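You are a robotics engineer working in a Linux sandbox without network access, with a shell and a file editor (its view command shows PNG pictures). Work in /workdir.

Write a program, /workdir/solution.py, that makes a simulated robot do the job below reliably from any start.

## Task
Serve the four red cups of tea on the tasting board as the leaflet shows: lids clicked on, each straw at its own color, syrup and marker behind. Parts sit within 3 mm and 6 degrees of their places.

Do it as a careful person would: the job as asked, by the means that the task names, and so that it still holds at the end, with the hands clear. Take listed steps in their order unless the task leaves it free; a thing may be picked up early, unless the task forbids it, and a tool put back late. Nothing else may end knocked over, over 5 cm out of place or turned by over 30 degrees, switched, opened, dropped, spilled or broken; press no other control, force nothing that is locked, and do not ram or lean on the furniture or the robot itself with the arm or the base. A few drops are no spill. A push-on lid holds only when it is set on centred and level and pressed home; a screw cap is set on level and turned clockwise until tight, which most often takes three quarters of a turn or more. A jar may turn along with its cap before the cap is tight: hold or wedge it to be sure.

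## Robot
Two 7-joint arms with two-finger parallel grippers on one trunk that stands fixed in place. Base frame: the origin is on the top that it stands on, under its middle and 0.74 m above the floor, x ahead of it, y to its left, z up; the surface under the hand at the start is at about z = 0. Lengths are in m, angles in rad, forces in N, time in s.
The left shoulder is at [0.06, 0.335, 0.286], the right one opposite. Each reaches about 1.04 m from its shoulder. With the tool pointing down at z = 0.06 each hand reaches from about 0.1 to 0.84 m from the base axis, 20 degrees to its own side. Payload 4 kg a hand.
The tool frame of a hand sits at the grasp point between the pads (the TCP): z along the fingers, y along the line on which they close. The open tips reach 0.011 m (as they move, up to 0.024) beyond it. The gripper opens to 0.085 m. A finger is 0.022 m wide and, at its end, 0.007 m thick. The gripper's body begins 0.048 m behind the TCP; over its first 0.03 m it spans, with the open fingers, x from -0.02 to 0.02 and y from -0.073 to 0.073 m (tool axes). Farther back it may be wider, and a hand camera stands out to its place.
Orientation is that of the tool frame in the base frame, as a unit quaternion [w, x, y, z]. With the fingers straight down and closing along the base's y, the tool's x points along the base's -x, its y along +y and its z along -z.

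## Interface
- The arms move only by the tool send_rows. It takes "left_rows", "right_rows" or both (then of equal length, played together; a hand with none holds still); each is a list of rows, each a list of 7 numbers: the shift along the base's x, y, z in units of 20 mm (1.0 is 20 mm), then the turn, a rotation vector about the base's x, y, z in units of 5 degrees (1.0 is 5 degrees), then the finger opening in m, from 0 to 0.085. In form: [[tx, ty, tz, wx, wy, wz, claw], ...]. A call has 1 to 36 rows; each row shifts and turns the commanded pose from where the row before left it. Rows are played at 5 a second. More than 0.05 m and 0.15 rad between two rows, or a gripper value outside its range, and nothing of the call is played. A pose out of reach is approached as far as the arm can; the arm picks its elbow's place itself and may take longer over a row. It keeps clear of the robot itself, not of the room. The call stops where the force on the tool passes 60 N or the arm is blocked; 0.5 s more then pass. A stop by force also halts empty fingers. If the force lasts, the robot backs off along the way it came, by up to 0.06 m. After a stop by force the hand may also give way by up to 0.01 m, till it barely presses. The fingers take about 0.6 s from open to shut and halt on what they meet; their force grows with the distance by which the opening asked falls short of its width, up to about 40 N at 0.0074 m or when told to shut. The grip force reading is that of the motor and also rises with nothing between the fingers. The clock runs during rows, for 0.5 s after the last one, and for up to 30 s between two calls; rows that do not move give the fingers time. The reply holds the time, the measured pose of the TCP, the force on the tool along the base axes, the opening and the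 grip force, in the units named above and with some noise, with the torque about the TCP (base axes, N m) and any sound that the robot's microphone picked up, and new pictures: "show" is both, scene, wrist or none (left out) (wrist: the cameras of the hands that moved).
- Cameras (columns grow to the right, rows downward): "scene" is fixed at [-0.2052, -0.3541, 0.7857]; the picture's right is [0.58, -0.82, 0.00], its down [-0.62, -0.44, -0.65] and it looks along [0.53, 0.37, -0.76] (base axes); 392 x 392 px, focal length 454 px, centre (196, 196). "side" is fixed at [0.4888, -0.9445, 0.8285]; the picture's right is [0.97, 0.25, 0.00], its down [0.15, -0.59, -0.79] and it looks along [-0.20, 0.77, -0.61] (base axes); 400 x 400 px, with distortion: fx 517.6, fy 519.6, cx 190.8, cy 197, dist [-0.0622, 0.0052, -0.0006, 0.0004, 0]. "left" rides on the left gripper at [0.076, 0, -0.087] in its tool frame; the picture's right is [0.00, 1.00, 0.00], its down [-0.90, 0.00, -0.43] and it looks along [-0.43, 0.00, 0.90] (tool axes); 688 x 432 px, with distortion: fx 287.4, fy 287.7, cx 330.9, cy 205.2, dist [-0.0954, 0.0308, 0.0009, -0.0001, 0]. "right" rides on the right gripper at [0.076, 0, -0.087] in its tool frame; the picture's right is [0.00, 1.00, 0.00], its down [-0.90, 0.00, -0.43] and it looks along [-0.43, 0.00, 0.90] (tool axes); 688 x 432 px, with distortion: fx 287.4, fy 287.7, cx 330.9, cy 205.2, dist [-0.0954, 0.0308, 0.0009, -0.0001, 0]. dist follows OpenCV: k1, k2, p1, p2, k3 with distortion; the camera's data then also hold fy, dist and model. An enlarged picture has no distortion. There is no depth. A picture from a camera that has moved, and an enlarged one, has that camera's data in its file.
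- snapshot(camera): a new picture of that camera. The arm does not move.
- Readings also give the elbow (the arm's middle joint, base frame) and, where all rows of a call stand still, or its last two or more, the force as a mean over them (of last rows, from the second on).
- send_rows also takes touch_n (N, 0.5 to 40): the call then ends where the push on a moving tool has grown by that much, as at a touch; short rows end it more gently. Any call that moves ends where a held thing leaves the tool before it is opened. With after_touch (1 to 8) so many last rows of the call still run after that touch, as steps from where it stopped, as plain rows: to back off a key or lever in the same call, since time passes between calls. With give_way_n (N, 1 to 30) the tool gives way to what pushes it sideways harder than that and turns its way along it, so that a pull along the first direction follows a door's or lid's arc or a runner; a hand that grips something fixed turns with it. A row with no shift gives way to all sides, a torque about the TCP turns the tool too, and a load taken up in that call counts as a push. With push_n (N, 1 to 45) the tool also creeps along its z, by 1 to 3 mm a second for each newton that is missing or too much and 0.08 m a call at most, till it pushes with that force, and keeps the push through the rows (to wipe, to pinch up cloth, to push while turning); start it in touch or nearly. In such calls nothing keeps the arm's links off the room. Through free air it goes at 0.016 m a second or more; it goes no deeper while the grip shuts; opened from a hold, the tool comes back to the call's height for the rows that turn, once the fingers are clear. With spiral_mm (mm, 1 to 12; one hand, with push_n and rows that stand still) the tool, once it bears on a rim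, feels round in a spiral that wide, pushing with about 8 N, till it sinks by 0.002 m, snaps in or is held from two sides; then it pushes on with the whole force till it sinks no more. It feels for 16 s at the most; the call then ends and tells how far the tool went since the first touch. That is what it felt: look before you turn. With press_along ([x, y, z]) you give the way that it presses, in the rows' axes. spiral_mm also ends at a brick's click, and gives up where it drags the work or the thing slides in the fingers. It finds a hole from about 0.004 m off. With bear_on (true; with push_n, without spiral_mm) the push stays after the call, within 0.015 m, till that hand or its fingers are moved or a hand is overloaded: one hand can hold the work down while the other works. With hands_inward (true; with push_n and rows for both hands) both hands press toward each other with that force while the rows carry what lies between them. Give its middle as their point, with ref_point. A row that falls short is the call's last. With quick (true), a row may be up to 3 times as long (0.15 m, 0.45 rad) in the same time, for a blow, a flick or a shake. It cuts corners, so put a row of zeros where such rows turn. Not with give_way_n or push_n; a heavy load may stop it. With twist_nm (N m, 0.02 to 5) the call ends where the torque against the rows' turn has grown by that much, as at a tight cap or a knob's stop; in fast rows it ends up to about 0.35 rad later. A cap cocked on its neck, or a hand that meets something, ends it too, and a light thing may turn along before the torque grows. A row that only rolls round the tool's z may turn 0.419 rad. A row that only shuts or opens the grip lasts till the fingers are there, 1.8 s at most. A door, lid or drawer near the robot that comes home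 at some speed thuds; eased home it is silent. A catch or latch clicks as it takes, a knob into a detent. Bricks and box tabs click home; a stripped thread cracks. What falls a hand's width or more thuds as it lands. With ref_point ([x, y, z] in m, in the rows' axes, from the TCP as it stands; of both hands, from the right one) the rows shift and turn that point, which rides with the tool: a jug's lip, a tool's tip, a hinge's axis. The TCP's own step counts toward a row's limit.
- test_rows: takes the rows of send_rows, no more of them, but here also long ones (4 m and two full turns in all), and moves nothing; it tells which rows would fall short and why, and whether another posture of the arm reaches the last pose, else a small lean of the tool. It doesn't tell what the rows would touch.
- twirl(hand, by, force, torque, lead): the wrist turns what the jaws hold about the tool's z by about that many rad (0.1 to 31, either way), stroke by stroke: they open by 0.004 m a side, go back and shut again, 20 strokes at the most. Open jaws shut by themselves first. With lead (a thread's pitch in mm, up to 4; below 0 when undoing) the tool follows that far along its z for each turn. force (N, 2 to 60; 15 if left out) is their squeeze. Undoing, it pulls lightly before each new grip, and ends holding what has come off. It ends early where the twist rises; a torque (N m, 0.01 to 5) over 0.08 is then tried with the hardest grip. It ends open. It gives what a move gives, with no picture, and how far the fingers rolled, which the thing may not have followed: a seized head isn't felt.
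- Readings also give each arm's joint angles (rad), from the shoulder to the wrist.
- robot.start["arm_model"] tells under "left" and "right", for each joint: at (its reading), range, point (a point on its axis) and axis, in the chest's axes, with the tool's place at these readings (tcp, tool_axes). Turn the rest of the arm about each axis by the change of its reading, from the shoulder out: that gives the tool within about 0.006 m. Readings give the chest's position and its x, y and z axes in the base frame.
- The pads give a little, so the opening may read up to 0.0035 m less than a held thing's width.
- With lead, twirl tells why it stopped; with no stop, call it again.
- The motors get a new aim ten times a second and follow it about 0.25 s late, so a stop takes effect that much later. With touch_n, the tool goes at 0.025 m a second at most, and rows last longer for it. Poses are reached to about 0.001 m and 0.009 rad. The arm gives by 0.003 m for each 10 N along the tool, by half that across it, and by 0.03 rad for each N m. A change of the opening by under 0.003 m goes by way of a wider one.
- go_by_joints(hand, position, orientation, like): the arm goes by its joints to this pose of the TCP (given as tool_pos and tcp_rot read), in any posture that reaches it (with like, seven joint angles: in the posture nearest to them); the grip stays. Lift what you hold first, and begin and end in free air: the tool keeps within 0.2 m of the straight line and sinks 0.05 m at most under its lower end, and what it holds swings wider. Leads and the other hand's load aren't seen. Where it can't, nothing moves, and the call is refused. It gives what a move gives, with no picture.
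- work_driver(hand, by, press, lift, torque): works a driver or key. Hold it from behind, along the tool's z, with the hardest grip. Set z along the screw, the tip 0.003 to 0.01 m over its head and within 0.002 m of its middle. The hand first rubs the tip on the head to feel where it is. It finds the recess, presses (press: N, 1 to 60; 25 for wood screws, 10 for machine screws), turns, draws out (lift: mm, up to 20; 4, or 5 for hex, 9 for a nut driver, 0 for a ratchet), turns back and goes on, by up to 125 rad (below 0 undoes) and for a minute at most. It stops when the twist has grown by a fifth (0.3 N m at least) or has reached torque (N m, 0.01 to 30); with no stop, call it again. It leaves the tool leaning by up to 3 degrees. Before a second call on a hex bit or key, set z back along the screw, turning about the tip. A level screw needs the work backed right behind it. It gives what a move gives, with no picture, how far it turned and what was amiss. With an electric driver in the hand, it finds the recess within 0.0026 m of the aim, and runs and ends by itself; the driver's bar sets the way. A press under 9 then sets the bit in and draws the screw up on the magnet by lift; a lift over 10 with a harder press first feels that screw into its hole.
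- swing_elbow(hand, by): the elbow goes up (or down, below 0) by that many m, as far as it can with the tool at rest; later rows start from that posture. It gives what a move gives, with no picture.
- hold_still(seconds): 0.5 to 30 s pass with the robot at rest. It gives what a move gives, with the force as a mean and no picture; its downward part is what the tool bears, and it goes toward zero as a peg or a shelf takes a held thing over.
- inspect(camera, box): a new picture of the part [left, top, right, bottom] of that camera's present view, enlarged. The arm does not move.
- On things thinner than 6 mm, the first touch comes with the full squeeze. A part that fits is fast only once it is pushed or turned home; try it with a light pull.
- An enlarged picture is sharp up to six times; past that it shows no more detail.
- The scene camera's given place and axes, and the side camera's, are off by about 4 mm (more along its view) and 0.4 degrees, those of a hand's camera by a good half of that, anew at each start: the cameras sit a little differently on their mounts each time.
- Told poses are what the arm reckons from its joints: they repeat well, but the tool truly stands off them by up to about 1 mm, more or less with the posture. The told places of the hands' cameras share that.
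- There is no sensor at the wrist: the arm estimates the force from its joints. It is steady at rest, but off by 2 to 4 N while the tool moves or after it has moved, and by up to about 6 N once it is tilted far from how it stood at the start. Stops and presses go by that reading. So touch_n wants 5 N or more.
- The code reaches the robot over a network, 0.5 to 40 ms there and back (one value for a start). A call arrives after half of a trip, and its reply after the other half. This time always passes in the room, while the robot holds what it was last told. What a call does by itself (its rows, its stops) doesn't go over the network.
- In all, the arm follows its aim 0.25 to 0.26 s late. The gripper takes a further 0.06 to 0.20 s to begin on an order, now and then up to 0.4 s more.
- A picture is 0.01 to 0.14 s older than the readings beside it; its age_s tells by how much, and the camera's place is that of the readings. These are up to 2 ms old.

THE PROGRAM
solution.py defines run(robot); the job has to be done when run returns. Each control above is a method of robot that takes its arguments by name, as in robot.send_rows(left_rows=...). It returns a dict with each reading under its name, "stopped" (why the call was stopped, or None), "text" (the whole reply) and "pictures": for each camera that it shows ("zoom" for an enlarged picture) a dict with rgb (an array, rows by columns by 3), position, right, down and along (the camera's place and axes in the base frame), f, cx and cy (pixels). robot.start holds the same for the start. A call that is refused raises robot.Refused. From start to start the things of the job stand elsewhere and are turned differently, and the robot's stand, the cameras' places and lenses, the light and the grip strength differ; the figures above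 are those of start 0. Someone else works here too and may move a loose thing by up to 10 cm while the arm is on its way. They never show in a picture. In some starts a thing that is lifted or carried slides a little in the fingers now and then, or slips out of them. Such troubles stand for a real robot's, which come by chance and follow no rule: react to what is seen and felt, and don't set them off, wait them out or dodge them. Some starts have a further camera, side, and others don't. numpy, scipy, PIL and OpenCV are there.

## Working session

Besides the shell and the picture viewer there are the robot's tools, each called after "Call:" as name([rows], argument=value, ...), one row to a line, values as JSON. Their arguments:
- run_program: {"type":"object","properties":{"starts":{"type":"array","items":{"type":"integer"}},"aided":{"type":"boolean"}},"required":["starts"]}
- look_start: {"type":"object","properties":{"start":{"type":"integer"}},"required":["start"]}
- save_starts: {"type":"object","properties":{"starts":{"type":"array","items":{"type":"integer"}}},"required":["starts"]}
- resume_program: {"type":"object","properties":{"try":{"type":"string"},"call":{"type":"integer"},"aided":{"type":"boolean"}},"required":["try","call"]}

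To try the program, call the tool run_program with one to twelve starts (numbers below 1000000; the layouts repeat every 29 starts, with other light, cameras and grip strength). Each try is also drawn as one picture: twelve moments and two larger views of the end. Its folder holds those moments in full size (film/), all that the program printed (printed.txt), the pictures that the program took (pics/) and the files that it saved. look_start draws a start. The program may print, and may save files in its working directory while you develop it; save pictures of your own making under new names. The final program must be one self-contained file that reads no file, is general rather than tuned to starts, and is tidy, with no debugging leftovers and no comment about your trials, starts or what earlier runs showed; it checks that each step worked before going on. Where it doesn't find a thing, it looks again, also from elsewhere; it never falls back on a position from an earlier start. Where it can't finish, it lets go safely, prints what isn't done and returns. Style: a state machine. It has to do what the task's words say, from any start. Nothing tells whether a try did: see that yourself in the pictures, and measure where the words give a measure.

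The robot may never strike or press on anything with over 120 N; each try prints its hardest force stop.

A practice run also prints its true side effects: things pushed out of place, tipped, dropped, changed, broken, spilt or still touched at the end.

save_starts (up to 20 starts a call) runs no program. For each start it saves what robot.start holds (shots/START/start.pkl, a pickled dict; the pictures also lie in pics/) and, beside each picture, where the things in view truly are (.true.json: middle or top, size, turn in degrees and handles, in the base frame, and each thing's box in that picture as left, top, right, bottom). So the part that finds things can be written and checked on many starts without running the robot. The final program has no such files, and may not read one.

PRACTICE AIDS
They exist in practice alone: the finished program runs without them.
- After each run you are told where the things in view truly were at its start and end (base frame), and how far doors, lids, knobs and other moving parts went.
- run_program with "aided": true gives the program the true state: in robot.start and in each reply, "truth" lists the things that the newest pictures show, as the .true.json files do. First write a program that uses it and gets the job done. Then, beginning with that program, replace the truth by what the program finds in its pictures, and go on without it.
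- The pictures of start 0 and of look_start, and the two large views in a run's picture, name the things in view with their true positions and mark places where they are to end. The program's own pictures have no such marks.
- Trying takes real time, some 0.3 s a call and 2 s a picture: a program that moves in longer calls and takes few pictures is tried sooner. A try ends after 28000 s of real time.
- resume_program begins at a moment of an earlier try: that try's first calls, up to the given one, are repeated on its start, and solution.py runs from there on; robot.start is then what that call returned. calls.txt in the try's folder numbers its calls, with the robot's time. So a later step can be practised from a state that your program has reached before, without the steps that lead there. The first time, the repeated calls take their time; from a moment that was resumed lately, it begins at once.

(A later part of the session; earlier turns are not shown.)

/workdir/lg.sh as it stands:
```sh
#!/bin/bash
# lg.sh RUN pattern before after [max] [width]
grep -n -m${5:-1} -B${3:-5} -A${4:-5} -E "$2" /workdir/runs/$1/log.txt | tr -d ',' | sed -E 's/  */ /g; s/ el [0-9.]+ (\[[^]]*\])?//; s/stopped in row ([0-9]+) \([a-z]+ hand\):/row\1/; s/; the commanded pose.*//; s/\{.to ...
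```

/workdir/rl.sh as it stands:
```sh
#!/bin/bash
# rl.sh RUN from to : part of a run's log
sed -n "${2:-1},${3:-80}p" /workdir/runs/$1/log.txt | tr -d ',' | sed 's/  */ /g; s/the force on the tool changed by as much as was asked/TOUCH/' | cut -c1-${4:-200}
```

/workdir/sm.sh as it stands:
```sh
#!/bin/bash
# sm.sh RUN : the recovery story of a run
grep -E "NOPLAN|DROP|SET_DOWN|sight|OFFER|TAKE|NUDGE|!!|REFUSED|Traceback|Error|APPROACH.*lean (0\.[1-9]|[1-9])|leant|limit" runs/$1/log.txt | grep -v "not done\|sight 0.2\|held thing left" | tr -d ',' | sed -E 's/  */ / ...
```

Call:
run_program(starts=[94,95,96,97,98,99,100,101,102,103,104,105])

```text
start 94: the program ran to its end; ended at 589 s after 429 calls; force stops 0; side effects: none; picture: runs/052_start94/film.png
truly, at the start (base frame, m): tasting board middle [0.261, -0.008, 0.016], turned -88.0 degrees; sample cup middle [0.385, 0.217, 0.049], turned -90.0 degrees; reusable straw middle [0.395, -0.18, 0.055], turned -90.0 degrees; sample cup middle [0.385, 0.142, 0.049], turned -90.0 degrees; reusable straw middle [0.395, -0.108, 0.055], turned -90.0 degrees; sample cup middle [0.385, 0.067, 0.049], turned -90.0 degrees; reusable straw middle [0.395, -0.216, 0.055], turned -90.0 degrees; sample cup middle [0.385, -0.008, 0.049], turned -90.0 degrees; reusable straw middle [0.395, -0.144, 0.055], turned -90.0 degrees; syrup bottle middle [0.32, -0.341, 0.038], turned 113.0 degrees; order marker middle [0.395, -0.252, 0.057], turned -90.0 degrees; cup lid middle [0.17, -0.23, 0.007], turned -102.0 degrees; cup lid middle [0.182, 0.226, 0.007], turned -100.0 degrees; cup lid middle [0.293, -0.226, 0.007], turned -18.0 degrees; cup lid middle [0.259, 0.209, 0.007], turned -94.0 degrees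; leaflet middle [0.553, 0.087, 0.133], turned -85.0 degrees
truly, at the end (base frame, m): tasting board middle [0.261, -0.008, 0.016], turned -88.0 degrees; sample cup middle [0.231, 0.104, 0.043], turned 150.0 degrees; reusable straw middle [0.231, 0.103, 0.071], turned -180.0 degrees; sample cup middle [0.235, 0.03, 0.043], turned -91.0 degrees; reusable straw middle [0.235, 0.03, 0.071], turned -90.0 degrees; sample cup middle [0.238, -0.047, 0.043], turned -90.0 degrees; reusable straw middle [0.238, -0.047, 0.071], turned -180.0 degrees; sample cup middle [0.241, -0.122, 0.043], turned -150.0 degrees; reusable straw middle [0.241, -0.121, 0.071], turned -180.0 degrees; syrup bottle middle [0.301, 0.069, 0.052], turned 23.0 degrees; order marker middle [0.307, -0.079, 0.06], turned 90.0 degrees; cup lid middle [0.238, -0.047, 0.068], turned -162.0 degrees; cup lid middle [0.235, 0.03, 0.068], turned 125.0 degrees; cup lid middle [0.241, -0.122, 0.068], turned -33.0 degrees; cup lid middle [0.231, 0.104, 0.068], turned -154.0 degrees; muddler middle [0.26, -0.523, 0.053], turned -90.0 degrees
searches 0
calls 429 views 97 clock 588.9 cpu 64 setbacks 0

start 95: the program ran to its end; ended at 582 s after 423 calls; force stops 0; side effects: none; picture: runs/052_start95/film.png
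truly, at the start (base frame, m): tasting board middle [0.229, 0.01, 0.016], turned -86.0 degrees; sample cup middle [0.385, 0.218, 0.049], turned -90.0 degrees; reusable straw middle [0.395, -0.18, 0.055], turned -90.0 degrees; sample cup middle [0.385, 0.143, 0.049], turned -90.0 degrees; reusable straw middle [0.395, -0.108, 0.055], turned -90.0 degrees; sample cup middle [0.385, 0.068, 0.049], turned -90.0 degrees; reusable straw middle [0.395, -0.216, 0.055], turned -90.0 degrees; sample cup middle [0.385, -0.009, 0.049], turned -91.0 degrees; reusable straw middle [0.395, -0.144, 0.055], turned -90.0 degrees; syrup bottle middle [0.44, -0.134, 0.038], turned -32.0 degrees; order marker middle [0.395, -0.252, 0.057], turned -90.0 degrees; cup lid middle [0.082, -0.122, 0.007], turned 27.0 degrees; cup lid middle [0.066, 0.127, 0.007], turned -103.0 degrees; cup lid middle [0.287, -0.224, 0.007], turned -92.0 degrees; cup lid middle [0.249, 0.251, 0.007], turned -19.0 degrees; leaflet middle [0.579, 0.005, 0.133], turned -90.0 degrees
truly, at the end (base frame, m): tasting board middle [0.229, 0.01, 0.016], turned -86.0 degrees; sample cup middle [0.194, 0.121, 0.043], turned 150.0 degrees; reusable straw middle [0.194, 0.121, 0.071], turned 0.0 degrees; sample cup middle [0.201, 0.047, 0.043], turned -91.0 degrees; reusable straw middle [0.201, 0.047, 0.071], turned -90.0 degrees; sample cup middle [0.205, -0.028, 0.043], turned -94.0 degrees; reusable straw middle [0.206, -0.029, 0.071], turned 0.0 degrees; sample cup middle [0.213, -0.105, 0.043], turned -153.0 degrees; reusable straw middle [0.213, -0.104, 0.071], turned 15.0 degrees; syrup bottle middle [0.265, 0.088, 0.052], turned -32.0 degrees; order marker middle [0.277, -0.061, 0.06], turned 90.0 degrees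; cup lid middle [0.205, -0.028, 0.068], turned 10.0 degrees; cup lid middle [0.201, 0.047, 0.068], turned -118.0 degrees; cup lid middle [0.213, -0.105, 0.068], turned -32.0 degrees; cup lid middle [0.194, 0.121, 0.068], turned -19.0 degrees; thumb knob middle [0.235, 0.581, 0.123], turned -90.0 degrees
searches 0
calls 423 views 97 clock 581.6 cpu 62 setbacks 0

start 96: the program ran to its end; ended at 704 s after 501 calls; force stops 0; side effects: none; picture: runs/052_start96/film.png
truly, at the start (base frame, m): tasting board middle [0.29, 0.008, 0.016], turned -93.0 degrees; sample cup middle [0.435, 0.218, 0.049], turned -90.0 degrees; reusable straw middle [0.445, -0.18, 0.055], turned -90.0 degrees; sample cup middle [0.435, 0.143, 0.049], turned -90.0 degrees; reusable straw middle [0.445, -0.108, 0.055], turned -90.0 degrees; sample cup middle [0.433, 0.068, 0.049], turned -86.0 degrees; reusable straw middle [0.445, -0.216, 0.055], turned -90.0 degrees; sample cup middle [0.435, -0.007, 0.049], turned -90.0 degrees; reusable straw middle [0.445, -0.144, 0.055], turned -90.0 degrees; syrup bottle middle [0.073, -0.139, 0.038], turned -47.0 degrees; order marker middle [0.445, -0.252, 0.057], turned -90.0 degrees; cup lid middle [0.195, -0.224, 0.007], turned 53.0 degrees; cup lid middle [0.14, 0.13, 0.007], turned -117.0 degrees; cup lid middle [0.375, -0.219, 0.007], turned -117.0 degrees; cup lid middle [0.206, 0.258, 0.007], turned -62.0 degrees; leaflet middle [0.582, -0.026, 0.133], turned -88.0 degrees
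truly, at the end (base frame, m): tasting board middle [0.29, 0.008, 0.016], turned -93.0 degrees; sample cup middle [0.271, 0.123, 0.043], turned -59.0 degrees; reusable straw middle [0.271, 0.124, 0.071], turned -165.0 degrees; sample cup middle [0.267, 0.046, 0.043], turned -154.0 degrees; reusable straw middle [0.267, 0.046, 0.071], turned -90.0 degrees; sample cup middle [0.264, -0.028, 0.043], turned -84.0 degrees; reusable straw middle [0.263, -0.028, 0.071], turned 180.0 degrees; sample cup middle [0.26, -0.103, 0.043], turned -44.0 degrees; reusable straw middle [0.26, -0.103, 0.071], turned 180.0 degrees; syrup bottle middle [0.336, 0.081, 0.052], turned -47.0 degrees; order marker middle [0.328, -0.069, 0.06], turned 90.0 degrees; cup lid middle [0.26, -0.103, 0.068], turned -36.0 degrees; cup lid middle [0.267, 0.046, 0.068], turned 123.0 degrees; cup lid middle [0.264, -0.028, 0.068], turned 113.0 degrees; cup lid middle [0.271, 0.124, 0.069], turned 130.0 degrees; thumb knob middle [0.285, 0.581, 0.123], turned -90.0 degrees
carry: the right arm stopped: stopped in row 22 (right hand): the held thing left the tool; the commanded pose is now the measured one
searches 1
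calls 501 views 109 clock 703.6 cpu 87 setbacks 1

start 97: the program ran to its end; ended at 592 s after 421 calls; force stops 0; side effects: none; picture: runs/052_start97/film.png
truly, at the start (base frame, m): tasting board middle [0.22, -0.058, 0.016], turned -88.0 degrees; sample cup middle [0.385, 0.167, 0.049], turned -96.0 degrees; reusable straw middle [0.395, -0.23, 0.055], turned -90.0 degrees; sample cup middle [0.385, 0.093, 0.049], turned -90.0 degrees; reusable straw middle [0.395, -0.158, 0.055], turned -90.0 degrees; sample cup middle [0.385, 0.018, 0.049], turned -90.0 degrees; reusable straw middle [0.395, -0.266, 0.055], turned -90.0 degrees; sample cup middle [0.385, -0.057, 0.049], turned -90.0 degrees; reusable straw middle [0.395, -0.194, 0.055], turned -90.0 degrees; syrup bottle middle [0.337, -0.141, 0.038], turned -101.0 degrees; order marker middle [0.395, -0.302, 0.057], turned -90.0 degrees; cup lid middle [0.188, -0.266, 0.007], turned -70.0 degrees; cup lid middle [0.183, 0.191, 0.007], turned -57.0 degrees; cup lid middle [0.277, -0.299, 0.007], turned -120.0 degrees; cup lid middle [0.268, 0.166, 0.007], turned 6.0 degrees; leaflet middle [0.558, -0.057, 0.133], turned -92.0 degrees
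truly, at the end (base frame, m): tasting board middle [0.22, -0.058, 0.016], turned -88.0 degrees; sample cup middle [0.192, 0.054, 0.043], turned -36.0 degrees; reusable straw middle [0.192, 0.054, 0.071], turned 180.0 degrees; sample cup middle [0.194, -0.019, 0.043], turned -92.0 degrees; reusable straw middle [0.194, -0.019, 0.071], turned -180.0 degrees; sample cup middle [0.196, -0.096, 0.043], turned -90.0 degrees; reusable straw middle [0.196, -0.096, 0.071], turned 165.0 degrees; sample cup middle [0.199, -0.172, 0.043], turned -151.0 degrees; reusable straw middle [0.198, -0.172, 0.071], turned -165.0 degrees; syrup bottle middle [0.26, 0.019, 0.052], turned -101.0 degrees; order marker middle [0.264, -0.131, 0.06], turned 105.0 degrees; cup lid middle [0.199, -0.172, 0.068], turned -130.0 degrees; cup lid middle [0.192, 0.054, 0.068], turned 154.0 degrees; cup lid middle [0.196, -0.096, 0.068], turned -120.0 degrees; cup lid middle [0.194, -0.019, 0.068], turned -85.0 degrees; thumb knob middle [0.235, 0.531, 0.123], turned -90.0 degrees
searches 0
calls 421 views 97 clock 591.5 cpu 65 setbacks 0

start 98: the program ran to its end; ended at 604 s after 406 calls; force stops 0; side effects: none; picture: runs/052_start98/film.png
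truly, at the start (base frame, m): tasting board middle [0.241, -0.082, 0.016], turned -93.0 degrees; sample cup middle [0.434, 0.119, 0.049], turned -88.0 degrees; reusable straw middle [0.445, -0.28, 0.055], turned -90.0 degrees; sample cup middle [0.435, 0.042, 0.049], turned -90.0 degrees; reusable straw middle [0.445, -0.208, 0.055], turned -90.0 degrees; sample cup middle [0.435, -0.033, 0.049], turned -90.0 degrees; reusable straw middle [0.445, -0.316, 0.055], turned -90.0 degrees; sample cup middle [0.435, -0.108, 0.049], turned -90.0 degrees; reusable straw middle [0.445, -0.244, 0.055], turned -90.0 degrees; syrup bottle middle [0.378, -0.385, 0.038], turned -128.0 degrees; order marker middle [0.445, -0.352, 0.057], turned -90.0 degrees; cup lid middle [0.186, -0.329, 0.007], turned -91.0 degrees; cup lid middle [0.097, 0.11, 0.007], turned -7.0 degrees; cup lid middle [0.271, -0.33, 0.007], turned -75.0 degrees; cup lid middle [0.246, 0.163, 0.007], turned -54.0 degrees; leaflet middle [0.593, -0.135, 0.133], turned -90.0 degrees
truly, at the end (base frame, m): tasting board middle [0.241, -0.082, 0.016], turned -93.0 degrees; sample cup middle [0.222, 0.033, 0.043], turned -42.0 degrees; reusable straw middle [0.222, 0.033, 0.071], turned 15.0 degrees; sample cup middle [0.218, -0.044, 0.043], turned -153.0 degrees; reusable straw middle [0.218, -0.043, 0.071], turned 0.0 degrees; sample cup middle [0.215, -0.119, 0.043], turned -105.0 degrees; reusable straw middle [0.214, -0.119, 0.071], turned 15.0 degrees; sample cup middle [0.211, -0.194, 0.043], turned -30.0 degrees; reusable straw middle [0.211, -0.194, 0.071], turned 30.0 degrees; syrup bottle middle [0.288, -0.009, 0.052], turned 66.0 degrees; order marker middle [0.28, -0.158, 0.06], turned 105.0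 degrees; cup lid middle [0.211, -0.194, 0.068], turned -61.0 degrees; cup lid middle [0.218, -0.044, 0.068], turned 53.0 degrees; cup lid middle [0.215, -0.119, 0.068], turned -150.0 degrees; cup lid middle [0.222, 0.033, 0.068], turned 140.0 degrees; thumb knob middle [0.285, 0.481, 0.123], turned -90.0 degrees
searches 0
calls 406 views 97 clock 603.8 cpu 59 setbacks 0

start 99: the program ran to its end; ended at 1061 s after 613 calls; force stops 0; side effects: none; picture: runs/052_start99/film.png
truly, at the start (base frame, m): tasting board middle [0.15, 0.016, 0.016], turned -91.0 degrees; sample cup middle [0.335, 0.218, 0.049], turned -90.0 degrees; reusable straw middle [0.345, -0.18, 0.055], turned -90.0 degrees; sample cup middle [0.335, 0.142, 0.049], turned -92.0 degrees; reusable straw middle [0.345, -0.108, 0.055], turned -90.0 degrees; sample cup middle [0.335, 0.068, 0.049], turned -90.0 degrees; reusable straw middle [0.345, -0.216, 0.055], turned -90.0 degrees; sample cup middle [0.335, -0.007, 0.049], turned -90.0 degrees; reusable straw middle [0.345, -0.144, 0.055], turned -90.0 degrees; syrup bottle middle [0.386, -0.072, 0.038], turned -170.0 degrees; order marker middle [0.345, -0.252, 0.057], turned -90.0 degrees; cup lid middle [0.073, -0.235, 0.007], turned -111.0 degrees; cup lid middle [0.013, 0.124, 0.007], turned -119.0 degrees; cup lid middle [0.271, -0.209, 0.007], turned 160.0 degrees; cup lid middle [0.231, 0.227, 0.007], turned -87.0 degrees; leaflet middle [0.529, 0.005, 0.133], turned -90.0 degrees
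truly, at the end (base frame, m): tasting board middle [0.15, 0.016, 0.016], turned -91.0 degrees; sample cup middle [0.127, 0.13, 0.043], turned 46.0 degrees; reusable straw middle [0.126, 0.13, 0.071], turned 0.0 degrees; sample cup middle [0.125, 0.054, 0.043], turned 72.0 degrees; reusable straw middle [0.345, -0.108, 0.055], turned -90.0 degrees; sample cup middle [0.124, -0.023, 0.043], turned -136.0 degrees; reusable straw middle [0.123, -0.023, 0.071], turned -15.0 degrees; sample cup middle [0.121, -0.096, 0.043], turned -76.0 degrees; reusable straw middle [0.121, -0.096, 0.071], turned -165.0 degrees; syrup bottle middle [0.193, 0.09, 0.052], turned -116.0 degrees; order marker middle [0.19, -0.06, 0.06], turned 153.0 degrees; cup lid middle [0.124, -0.023, 0.068], turned 174.0 degrees; cup lid middle [-0.033, 0.046, 0.007], turned -111.0 degrees; cup lid middle [0.121, -0.096, 0.068], turned -95.0 degrees; cup lid middle [0.127, 0.13, 0.068], turned -42.0 degrees; thumb knob middle [0.185, 0.581, 0.123], turned -90.0 degrees
carry: the right arm stopped: stopped in row 19 (right hand): the held thing left the tool; the commanded pose is now the measured one
carry: the left arm stopped: stopped in row 18 (left hand): the held thing left the tool; the commanded pose is now the measured one
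aim: the marker can't be made out in the fingers
aim: the marker can't be made out in the fingers
aim: the marker can't be made out in the fingers
not done: the lid at yellow
not done: the yellow straw
searches 4
calls 613 views 142 clock 1060.8 cpu 201 setbacks 5

start 100: the program ran to its end; ended at 554 s after 419 calls; force stops 0; side effects: none; picture: runs/052_start100/film.png
truly, at the start (base frame, m): tasting board middle [0.298, -0.006, 0.016], turned -85.0 degrees; sample cup middle [0.435, 0.217, 0.049], turned -90.0 degrees; reusable straw middle [0.445, -0.18, 0.055], turned -90.0 degrees; sample cup middle [0.435, 0.142, 0.049], turned -90.0 degrees; reusable straw middle [0.445, -0.108, 0.055], turned -90.0 degrees; sample cup middle [0.435, 0.067, 0.049], turned -90.0 degrees; reusable straw middle [0.445, -0.216, 0.055], turned -90.0 degrees; sample cup middle [0.435, -0.008, 0.049], turned -90.0 degrees; reusable straw middle [0.445, -0.144, 0.055], turned -90.0 degrees; syrup bottle middle [0.119, -0.112, 0.038], turned 86.0 degrees; order marker middle [0.445, -0.252, 0.057], turned -90.0 degrees; cup lid middle [0.168, -0.186, 0.007], turned -98.0 degrees; cup lid middle [0.129, 0.223, 0.007], turned -125.0 degrees; cup lid middle [0.342, -0.236, 0.007], turned -97.0 degrees; cup lid middle [0.28, 0.256, 0.007], turned -42.0 degrees; leaflet middle [0.61, 0.036, 0.133], turned -90.0 degrees
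truly, at the end (base frame, m): tasting board middle [0.298, -0.006, 0.016], turned -85.0 degrees; sample cup middle [0.262, 0.105, 0.043], turned -44.0 degrees; reusable straw middle [0.262, 0.105, 0.071], turned 0.0 degrees; sample cup middle [0.269, 0.029, 0.043], turned -90.0 degrees; reusable straw middle [0.268, 0.029, 0.071], turned -90.0 degrees; sample cup middle [0.276, -0.046, 0.043], turned -91.0 degrees; reusable straw middle [0.276, -0.046, 0.071], turned 0.0 degrees; sample cup middle [0.283, -0.121, 0.043], turned -151.0 degrees; reusable straw middle [0.282, -0.121, 0.071], turned 0.0 degrees; syrup bottle middle [0.333, 0.072, 0.052], turned 26.0 degrees; order marker middle [0.346, -0.076, 0.06], turned 90.0 degrees; cup lid middle [0.276, -0.046, 0.068], turned -112.0 degrees; cup lid middle [0.269, 0.029, 0.068], turned -140.0 degrees; cup lid middle [0.283, -0.121, 0.068], turned -82.0 degrees; cup lid middle [0.262, 0.105, 0.068], turned -41.0 degrees; thumb knob middle [0.285, 0.581, 0.123], turned -90.0 degrees
searches 0
calls 419 views 97 clock 553.7 cpu 64 setbacks 0

start 101: the program ran to its end; ended at 626 s after 454 calls; force stops 0; side effects: none; picture: runs/052_start101/film.png
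truly, at the start (base frame, m): tasting board middle [0.178, 0.012, 0.016], turned -86.0 degrees; sample cup middle [0.335, 0.217, 0.049], turned -90.0 degrees; reusable straw middle [0.345, -0.18, 0.055], turned -90.0 degrees; sample cup middle [0.335, 0.142, 0.049], turned -90.0 degrees; reusable straw middle [0.345, -0.108, 0.055], turned -90.0 degrees; sample cup middle [0.335, 0.067, 0.049], turned -90.0 degrees; reusable straw middle [0.345, -0.216, 0.055], turned -90.0 degrees; sample cup middle [0.336, -0.008, 0.049], turned -90.0 degrees; reusable straw middle [0.345, -0.144, 0.055], turned -90.0 degrees; syrup bottle middle [0.401, -0.243, 0.038], turned 14.0 degrees; order marker middle [0.345, -0.252, 0.057], turned -90.0 degrees; cup lid middle [0.159, -0.263, 0.007], turned -96.0 degrees; cup lid middle [0.154, 0.241, 0.007], turned 15.0 degrees; cup lid middle [0.249, -0.221, 0.007], turned -107.0 degrees; cup lid middle [0.251, 0.266, 0.007], turned -115.0 degrees; leaflet middle [0.485, 0.046, 0.133], turned -88.0 degrees
truly, at the end (base frame, m): tasting board middle [0.178, 0.012, 0.016], turned -86.0 degrees; sample cup middle [0.145, 0.124, 0.043], turned 27.0 degrees; reusable straw middle [0.145, 0.124, 0.071], turned 0.0 degrees; sample cup middle [0.151, 0.048, 0.043], turned -45.0 degrees; reusable straw middle [0.15, 0.048, 0.071], turned 0.0 degrees; sample cup middle [0.155, -0.026, 0.043], turned -18.0 degrees; reusable straw middle [0.156, -0.026, 0.071], turned 0.0 degrees; sample cup middle [0.16, -0.103, 0.043], turned -158.0 degrees; reusable straw middle [0.159, -0.104, 0.071], turned 30.0 degrees; syrup bottle middle [0.215, 0.09, 0.052], turned 29.0 degrees; order marker middle [0.224, -0.058, 0.06], turned 90.0 degrees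; cup lid middle [0.16, -0.103, 0.068], turned -130.0 degrees; cup lid middle [0.155, -0.026, 0.068], turned 32.0 degrees; cup lid middle [0.151, 0.048, 0.068], turned -47.0 degrees; cup lid middle [0.145, 0.124, 0.068], turned -130.0 degrees; bearing bridge middle [0.185, 0.525, 0.112], turned -90.0 degrees
searches 0
calls 454 views 97 clock 625.9 cpu 68 setbacks 0

start 102: the program ran to its end; ended at 601 s after 423 calls; force stops 0; side effects: none; picture: runs/052_start102/film.png
truly, at the start (base frame, m): tasting board middle [0.3, -0.05, 0.016], turned -97.0 degrees; sample cup middle [0.435, 0.168, 0.049], turned -90.0 degrees; reusable straw middle [0.445, -0.23, 0.055], turned -90.0 degrees; sample cup middle [0.435, 0.093, 0.049], turned -90.0 degrees; reusable straw middle [0.445, -0.158, 0.055], turned -90.0 degrees; sample cup middle [0.435, 0.018, 0.049], turned -90.0 degrees; reusable straw middle [0.445, -0.266, 0.055], turned -90.0 degrees; sample cup middle [0.435, -0.057, 0.049], turned -90.0 degrees; reusable straw middle [0.445, -0.194, 0.055], turned -90.0 degrees; syrup bottle middle [0.121, -0.132, 0.038], turned -25.0 degrees; order marker middle [0.445, -0.302, 0.057], turned -90.0 degrees; cup lid middle [0.162, -0.244, 0.007], turned -98.0 degrees; cup lid middle [0.168, 0.202, 0.007], turned 42.0 degrees; cup lid middle [0.293, -0.287, 0.007], turned -93.0 degrees; cup lid middle [0.31, 0.206, 0.007], turned 1.0 degrees; leaflet middle [0.601, -0.098, 0.133], turned -88.0 degrees
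truly, at the end (base frame, m): tasting board middle [0.3, -0.05, 0.016], turned -97.0 degrees; sample cup middle [0.288, 0.067, 0.043], turned -151.0 degrees; reusable straw middle [0.288, 0.067, 0.071], turned 15.0 degrees; sample cup middle [0.279, -0.009, 0.043], turned -107.0 degrees; reusable straw middle [0.278, -0.009, 0.071], turned -165.0 degrees; sample cup middle [0.27, -0.085, 0.043], turned -106.0 degrees; reusable straw middle [0.269, -0.084, 0.071], turned 0.0 degrees; sample cup middle [0.262, -0.159, 0.043], turned -44.0 degrees; reusable straw middle [0.262, -0.159, 0.071], turned 180.0 degrees; syrup bottle middle [0.35, 0.021, 0.052], turned -25.0 degrees; order marker middle [0.332, -0.129, 0.06], turned 105.0 degrees; cup lid middle [0.27, -0.085, 0.068], turned 142.0 degrees; cup lid middle [0.279, -0.009, 0.068], turned -108.0 degrees; cup lid middle [0.262, -0.159, 0.068], turned -48.0 degrees; cup lid middle [0.288, 0.067, 0.068], turned 60.0 degrees; thumb knob middle [0.285, 0.531, 0.123], turned -90.0 degrees
searches 0
calls 423 views 97 clock 601.2 cpu 64 setbacks 0

start 103: the program ran to its end; ended at 754 s after 507 calls; force stops 0; side effects: none; picture: runs/052_start103/film.png
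truly, at the start (base frame, m): tasting board middle [0.215, -0.011, 0.016], turned -90.0 degrees; sample cup middle [0.385, 0.218, 0.049], turned -90.0 degrees; reusable straw middle [0.395, -0.18, 0.055], turned -90.0 degrees; sample cup middle [0.385, 0.143, 0.049], turned -90.0 degrees; reusable straw middle [0.395, -0.108, 0.055], turned -90.0 degrees; sample cup middle [0.385, 0.068, 0.049], turned -90.0 degrees; reusable straw middle [0.395, -0.216, 0.055], turned -90.0 degrees; sample cup middle [0.386, -0.007, 0.049], turned -88.0 degrees; reusable straw middle [0.395, -0.144, 0.055], turned -90.0 degrees; syrup bottle middle [0.437, -0.319, 0.038], turned 33.0 degrees; order marker middle [0.395, -0.252, 0.057], turned -90.0 degrees; cup lid middle [0.088, -0.14, 0.007], turned -73.0 degrees; cup lid middle [0.095, 0.124, 0.007], turned 97.0 degrees; cup lid middle [0.26, -0.262, 0.007], turned -114.0 degrees; cup lid middle [0.288, 0.228, 0.007], turned -73.0 degrees; leaflet middle [0.547, -0.014, 0.133], turned -93.0 degrees
truly, at the end (base frame, m): tasting board middle [0.215, -0.011, 0.016], turned -90.0 degrees; sample cup middle [0.188, 0.102, 0.043], turned 150.0 degrees; reusable straw middle [0.187, 0.102, 0.071], turned -136.0 degrees; sample cup middle [0.189, 0.028, 0.043], turned -93.0 degrees; reusable straw middle [0.19, 0.028, 0.071], turned -90.0 degrees; sample cup middle [0.191, -0.047, 0.043], turned -94.0 degrees; reusable straw middle [0.191, -0.048, 0.071], turned 0.0 degrees; sample cup middle [0.19, -0.124, 0.043], turned -149.0 degrees; reusable straw middle [0.19, -0.123, 0.071], turned -180.0 degrees; syrup bottle middle [0.257, 0.065, 0.052], turned 63.0 degrees; order marker middle [0.258, -0.086, 0.06], turned 90.0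 degrees; cup lid middle [0.191, -0.047, 0.068], turned -15.0 degrees; cup lid middle [0.189, 0.028, 0.068], turned -39.0 degrees; cup lid middle [0.19, -0.124, 0.068], turned -54.0 degrees; cup lid middle [0.188, 0.102, 0.068], turned 167.0 degrees; thumb knob middle [0.235, 0.581, 0.123], turned -90.0 degrees
carry: the left arm stopped: stopped in row 27 (left hand): the held thing left the tool; the commanded pose is now the measured one
searches 2
calls 507 views 119 clock 754.3 cpu 104 setbacks 1

start 104: the program ran to its end; ended at 1270 s after 743 calls; force stops 0; side effects: none; picture: runs/052_start104/film.png
truly, at the start (base frame, m): tasting board middle [0.253, -0.039, 0.016], turned -95.0 degrees; sample cup middle [0.435, 0.168, 0.049], turned -90.0 degrees; reusable straw middle [0.445, -0.23, 0.055], turned -90.0 degrees; sample cup middle [0.435, 0.093, 0.049], turned -90.0 degrees; reusable straw middle [0.445, -0.158, 0.055], turned -90.0 degrees; sample cup middle [0.435, 0.018, 0.049], turned -90.0 degrees; reusable straw middle [0.445, -0.266, 0.055], turned -90.0 degrees; sample cup middle [0.435, -0.057, 0.049], turned -90.0 degrees; reusable straw middle [0.445, -0.194, 0.055], turned -90.0 degrees; syrup bottle middle [0.455, -0.12, 0.038], turned -160.0 degrees; order marker middle [0.445, -0.302, 0.057], turned -90.0 degrees; cup lid middle [0.224, -0.257, 0.007], turned -81.0 degrees; cup lid middle [0.251, 0.203, 0.007], turned -72.0 degrees; cup lid middle [0.333, -0.252, 0.007], turned -90.0 degrees; cup lid middle [0.348, 0.192, 0.007], turned -121.0 degrees; thumb knob middle [0.285, 0.419, 0.123], turned -90.0 degrees
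truly, at the end (base frame, m): tasting board middle [0.253, -0.039, 0.016], turned -95.0 degrees; sample cup middle [0.237, 0.076, 0.043], turned -43.0 degrees; reusable straw middle [0.237, 0.076, 0.071], turned 0.0 degrees; sample cup middle [0.231, 0.001, 0.043], turned -151.0 degrees; reusable straw middle [0.231, 0.001, 0.071], turned 135.0 degrees; sample cup middle [0.224, -0.074, 0.043], turned -107.0 degrees; reusable straw middle [0.223, -0.074, 0.071], turned 23.0 degrees; sample cup middle [0.219, -0.149, 0.043], turned -120.0 degrees; reusable straw middle [0.219, -0.149, 0.071], turned 105.0 degrees; syrup bottle middle [0.301, 0.032, 0.052], turned -160.0 degrees; order marker middle [0.288, -0.117, 0.06], turned 103.0 degrees; cup lid middle [0.219, -0.149, 0.068], turned -156.0 degrees; cup lid middle [0.231, 0.001, 0.068], turned -117.0 degrees; cup lid middle [0.224, -0.074, 0.068], turned -105.0 degrees; cup lid middle [0.237, 0.076, 0.068], turned -114.0 degrees; thumb knob middle [0.285, 0.531, 0.123], turned -90.0 degrees
carry: the right arm stopped: stopped in row 20 (right hand): the held thing left the tool; the commanded pose is now the measured one
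offer: the left arm stopped: stopped in row 16 (left hand): the held thing left the tool; the commanded pose is now the measured one
searches 5
calls 743 views 180 clock 1270.4 cpu 248 setbacks 2

start 105: the program ran to its end; ended at 588 s after 418 calls; force stops 0; side effects: none; picture: runs/052_start105/film.png
truly, at the start (base frame, m): tasting board middle [0.264, -0.014, 0.016], turned -92.0 degrees; sample cup middle [0.385, 0.218, 0.049], turned -90.0 degrees; reusable straw middle [0.395, -0.18, 0.055], turned -90.0 degrees; sample cup middle [0.385, 0.143, 0.049], turned -90.0 degrees; reusable straw middle [0.395, -0.108, 0.055], turned -90.0 degrees; sample cup middle [0.385, 0.068, 0.049], turned -90.0 degrees; reusable straw middle [0.395, -0.216, 0.055], turned -90.0 degrees; sample cup middle [0.385, -0.007, 0.049], turned -90.0 degrees; reusable straw middle [0.395, -0.144, 0.055], turned -90.0 degrees; syrup bottle middle [0.163, -0.28, 0.038], turned -69.0 degrees; order marker middle [0.395, -0.252, 0.057], turned -90.0 degrees; cup lid middle [0.12, -0.166, 0.007], turned -119.0 degrees; cup lid middle [0.151, 0.194, 0.007], turned -88.0 degrees; cup lid middle [0.329, -0.233, 0.007], turned -81.0 degrees; cup lid middle [0.299, 0.237, 0.007], turned -71.0 degrees; leaflet middle [0.551, 0.037, 0.133], turned -94.0 degrees
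truly, at the end (base frame, m): tasting board middle [0.264, -0.014, 0.016], turned -92.0 degrees; sample cup middle [0.241, 0.101, 0.043], turned -58.0 degrees; reusable straw middle [0.241, 0.101, 0.071], turned 165.0 degrees; sample cup middle [0.239, 0.025, 0.043], turned -151.0 degrees; reusable straw middle [0.24, 0.026, 0.071], turned -165.0 degrees; sample cup middle [0.238, -0.051, 0.043], turned -90.0 degrees; reusable straw middle [0.238, -0.051, 0.071], turned -165.0 degrees; sample cup middle [0.236, -0.125, 0.043], turned -30.0 degrees; reusable straw middle [0.235, -0.125, 0.071], turned -165.0 degrees; syrup bottle middle [0.309, 0.06, 0.052], turned -84.0 degrees; order marker middle [0.305, -0.088, 0.06], turned 90.0 degrees; cup lid middle [0.238, -0.051, 0.068], turned -59.0 degrees; cup lid middle [0.239, 0.025, 0.068], turned 152.0 degrees; cup lid middle [0.236, -0.125, 0.068], turned 144.0 degrees; cup lid middle [0.241, 0.101, 0.068], turned -175.0 degrees; muddler middle [0.26, -0.523, 0.053], turned -90.0 degrees
searches 0
calls 418 views 97 clock 588.0 cpu 64 setbacks 0
```

```bash
cd /workdir && for s in 96 99 103 104; do echo == $s; ./sm.sh 052_start$s 150; done; ./lg.sh 052_start99 "carry: the right" 7 3 1 170;  ./lg.sh 052_start99 "can't be made out" 8 2 1 170
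```

```text
== 96
 338.4 sight 0.05 lid [51 52 53 54] 0.65 [111.3 138.4 6.6] lean 179 
 338.4 APPROACH the lid at yellow right cost 6.4 yaw 6.02 slant 3.12 h 0.01 [111.4 138.4 13.1] lean 3.12
 360.6 OFFER
 373.3 TAKE
 396.2 #272 REFUSED go_by_joints it found no way there; nothing moved
== 99
 247.3 sight 0.05 lid [38 39 40 41] 0.35 [-31.9 43.7 5.5] lean 124 
 351.3 sight 0.05 lid [53 54] 0.54 [-85.2 55.4 15.6] lean 137 
 351.3 NOPLAN lid [-85.2 55.4 15.6] lean 137
 398.5 NOPLAN lid [-85.2 55.4 15.6] lean 137
 451.9 NOPLAN lid [-85.2 55.4 15.6] lean 137
 509.3 NOPLAN lid [-85.2 55.4 15.6] lean 137
 550.0 NOPLAN lid [-85.2 55.4 15.6] lean 137
 599.7 NOPLAN lid [-85.2 55.4 15.6] lean 137
 633.5 NOPLAN lid [-85.2 55.4 15.6] lean 137
 695.5 sight 0.05 syrup bottle [97 98 99 100] 0.67 [273.5 32.6 13.9] lean 90 
 695.5 NOPLAN lid [-85.2 55.4 15.6] lean 137
 695.5 NOPLAN syrup bottle [273.5 32.6 13.9] lean 90
 695.5 NUDGE
 768.6 sight 0.05 syrup bottle [105 106 107 108] 0.74 [255.6 -82.6 13.8] lean 90 
 768.6 NOPLAN lid [-85.2 55.4 15.6] lean 137
 787.6 APPROACH the syrup bottle right cost 11.3 yaw -1.71 slant -1.56 h 0.02 [261.0 -45.0 13.5] lean 1.56
 801.4 OFFER
 815.1 TAKE
 849.9 #485 REFUSED go_by_joints it found no way there; nothing moved
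 873.2 NOPLAN lid [-85.2 55.4 15.6] lean 137
 928.9 sight 0.05 marker [123 124 125 126] 0.7 [279.7 -106.8 8.0] lean 85 
 928.9 NOPLAN lid [-85.2 55.4 15.6] lean 137
 949.4 APPROACH the marker right cost 6.6 yaw 5.66 slant 1.73 h 0.063 [320.3 -135.7 3.5] lean 1.48
 964.5 OFFER
 973.0 TAKE
1009.4 !! aim: the marker can't be made out in the fingers
1012.0 !! aim: the marker can't be made out in the fingers
1014.7 !! aim: the marker can't be made out in the fingers
1031.2 NOPLAN lid [-85.2 55.4 15.6] lean 137
== 103
 480.8 sight 0.05 straw [75 76 77 78] 0.74 [316.4 39.9 2.3] lean 90 
 499.3 APPROACH the green straw right cost 9.8 yaw -1.8 slant -1.57 h 0.065 [327.0 86.2 2.2] lean 1.57
 549.3 sight 0.05 straw [85 86 87 88] 0.69 [321.7 40.9 1.5] lean 90 
 549.3 APPROACH the green straw right cost 12.3 yaw 4.49 slant 1.57 h 0.009 [311.3 -5.5 1.4] lean 1.57
 572.3 OFFER
 579.5 TAKE
== 104
 351.9 sight 0.05 lid [56 57 58 59] 0.75 [281.6 208.6 6.4] lean 1 
 474.4 sight 0.05 straw [72 73 74 75] 0.77 [379.3 -38.7 2.6] lean 90 
 474.4 NOPLAN straw [379.3 -38.7 2.6] lean 90
 527.2 NOPLAN straw [379.3 -38.7 2.6] lean 90
 572.8 NOPLAN straw [379.3 -38.7 2.6] lean 90
 610.8 NOPLAN straw [379.3 -38.7 2.6] lean 90
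 610.8 NUDGE
 685.5 sight 0.05 straw [98 99 100 101] 0.34 [291.6 275.2 18.3] lean 90 
 729.9 sight 0.05 straw [106 107 108 109] 0.34 [529.8 346.2 37.4] lean 127 
 783.1 sight 0.05 straw [114 115 116 117] 0.31 [297.5 275.3 18.8] lean 90 
 832.6 sight 0.05 straw [122 123 124 125] 0.35 [290.6 275.1 18.2] lean 90 
 864.8 sight 0.05 straw [126 127 128 129] 0.37 [288.6 275.4 19.6] lean 89 
 913.9 sight 0.05 straw [134 135 136 137] 0.7 [388.3 -28.7 2.3] lean 90 
 913.9 NOPLAN straw [388.3 -28.7 2.3] lean 90
 913.9 NUDGE
 990.4 sight 0.05 straw [142 143 144 145] 0.82 [387.9 -178.9 3.1] lean 90 
1008.1 APPROACH the yellow straw left cost 10.4 yaw 1.59 slant -1.57 h 0.044 [388.7 -226.4 3.1] lean 1.57
1030.0 OFFER
1084.7 sight 0.05 straw [152 153 154 155] 0.83 [386.2 -155.6 3.4] lean 90 
1084.7 APPROACH the yellow straw right cost 16.4 yaw 5.12 slant 2.02 h 0.046 [405.0 -199.3 3.4] lean 1.57
1109.5 OFFER
1118.7 TAKE
443- 647.0 fit bottle [92] 0.71 [386.7 -71.9 0.6] d [-0.3 0.4 -0.5] lean [0.0 0.0] 
444- 647.0 fit bottle [92 91] 0.68 [386.7 -72.1 0.5] d [0.1 -0.2 -0.0] lean [0.0 0.0] 
445- 648.4 #387 r 1r [386.8 -72.1 66.2] F [-0.9 -2.3 0.9] w 0.0281 19.3
446- 650.2 #388 r 6r [386.9 -72.3 101.6] F [-1.6 -1.8 -1.9] w 0.0281 20.3
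447- 650.2 CARRY
448- 654.8 #390 r 19r [324.6 3.3 122.3] F [0.0 -2.1 0.5] w 0.0281 20.0 
449- 659.3 #391 r 19r [248.8 90.2 123.5] F [-0.6 -1.4 -0.9] w 0.0212 0.0 row19 the held thing left the tool
450: 659.3 !! carry: the right arm stopped: row19 the held thing left the tool
451- 659.3 RECOVER
452- 660.2 #392 r 1r [248.5 90.1 123.1] F [-0.4 -1.0 -1.2] w 0.0423 0.1
453- 660.2 SEARCH
612- 995.0 #567 r 8r [359.8 -68.5 447.9] F [-1.2 -1.8 0.1] w 0.0139 0.2
613- 998.5 #568 go_by_joints [339.7 -603.3 359.9] el [0.108 -0.3951 0.699] [-0.87 0.19 -0.11 1.47 0.02 1.48 2.34] 
614-1006.0 #569 go_by_joints [360.1 -0.0 389.6] el [0.159 0.241 0.685] [0.77 0.32 -0.09 1.2 0.03 1.62 2.33] 
615-1006.0 CARRY
616-1009.4 #571 l 13r [244.9 -59.6 162.2] F [1.8 -0.7 0.3] w 0.0215 18.4 
617-1009.4 AIM
618-1009.4 fit marker [131] 0.27 [244.4 -59.3 57.3] d [-0.3 0.3 0.0] lean [0.1 -0.0] 
619-1009.4 fit marker [131] 0.26 [243.4 -59.3 57.6] d [-1.4 0.4 0.3] lean [0.7 -0.0] 
620:1009.4 !! aim: the marker can't be made out in the fingers
621-1009.4 RECOVER
622-1010.7 #573 l 3r [245.3 -60.6 182.6] F [0.4 -1.4 -0.3] w 0.0215 18.4
```

View /workdir/runs/052_start99/film.png

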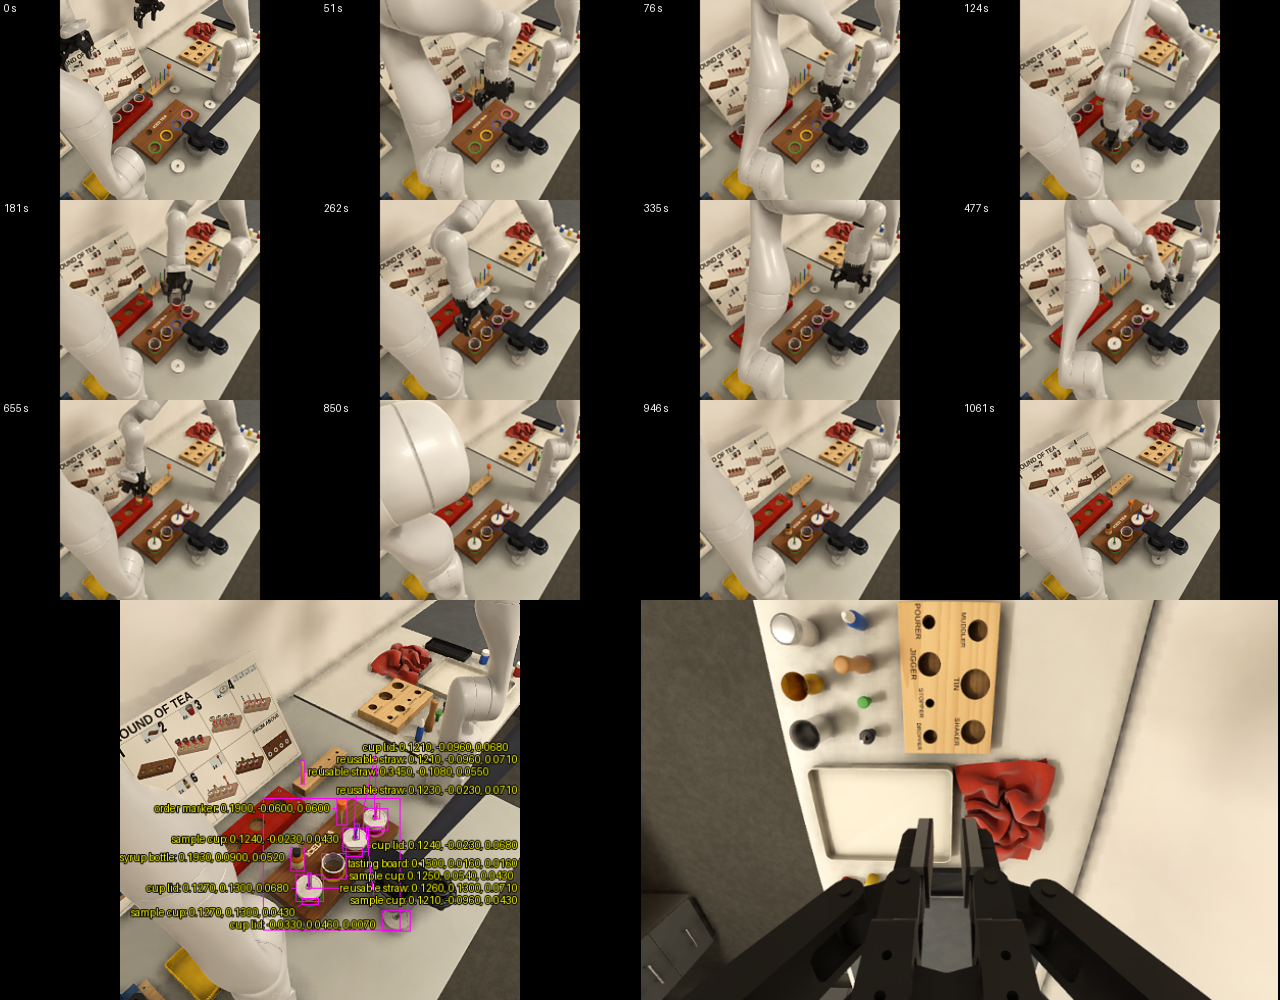

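```bash
cd /workdir && ./rl.sh 052_start99 195 250 150 | grep -v "^ *[0-9.]* #" | head -30; python3 dv.py 052_start99 3 0.75 33:x 35:x 36:x 38:x 39:x 41:x; cat dv.py | head -30
```

```text
 334.7 fit board [50] 0.82 [124.3 16.7 31.7] d [-0.8 1.1 -0.3] lean [0.0 0.0] 
 334.7 sight 0.2 lid [50] 0.79 [-112.1 26.9 21.3] lean 50 
 334.7 sight 0.2 lid [50] 0.78 [-96.2 27.8 20.2] lean 50 
 334.7 sight 0.2 lid [50] 0.69 [-79.0 13.7 37.3] lean 50 
 351.3 sight 0.05 lid [53 54] 0.54 [-85.2 55.4 15.6] lean 137 
 351.3 CHOOSE
 351.3 NOPLAN lid [-85.2 55.4 15.6] lean 137
 351.3 APPROACH the lid at pink left cost 0.9 yaw 5.76 slant 0.0 h 0.002 [272.0 -209.2 -0.1] lean 0.0
 365.3 fit lid [55] 0.91 [271.2 -208.5 0.3] d [-0.7 0.7 0.4] lean [0.0 0.0] 
 365.3 GRASP
 369.8 fit lid [56] 0.84 [271.0 -208.4 0.1] d [-0.3 0.1 -0.2] lean [0.0 0.0] 
 369.8 fit lid [56 55] 0.85 [271.2 -208.5 -0.1] d [0.2 -0.1 -0.1] lean [0.0 0.0] 
 374.6 CARRY
 381.3 AIM
 381.3 fit lid [57] 0.7 [135.9 -40.9 92.2] d [-0.6 0.2 -0.0] lean [0.0 -0.1] 
 381.3 fit lid [57] 0.7 [135.8 -41.1 92.3] d [-0.7 -0.0 0.1] lean [0.2 0.4] 
 381.3 fit cup [58] 0.92 [121.7 -93.9 20.5] d [-0.3 0.7 0.3] lean [-0.2 -0.6] 
 381.3 INSERT
 383.2 fit lid [59] 0.71 [121.8 -94.2 92.3] d [0.4 -0.2 -0.2] lean [-0.1 0.4] 
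 383.2 fit lid [59] 0.7 [121.8 -94.3 92.4] d [0.3 -0.3 -0.1] lean [0.1 0.9] 
 394.3 RELEASE
 398.5 fit lid [60] 0.84 [121.8 -95.1 61.6] d [0.1 -1.2 -1.0] lean [0.2 0.5] 
 398.5 CHOOSE
 398.5 NOPLAN lid [-85.2 55.4 15.6] lean 137
# dv.py RUN cols scale view[:fitindex]... : pictures of a run with the fitted outlines
from off import *
import sys
D=Dump(sys.argv[1]); ims=[]
for a in sys.argv[4:]:
    n,*k=a.split(':'); v=D.view(int(n)); b=D.bodies(int(n))
    ims.append(draw(v,[] if k==['x'] else [b[int(k[0])]] if k else b[-1:],mask=False))
sheet(ims,'a.png',int(sys.argv[2]),float(sys.argv[3]),sys.argv[4:])
```

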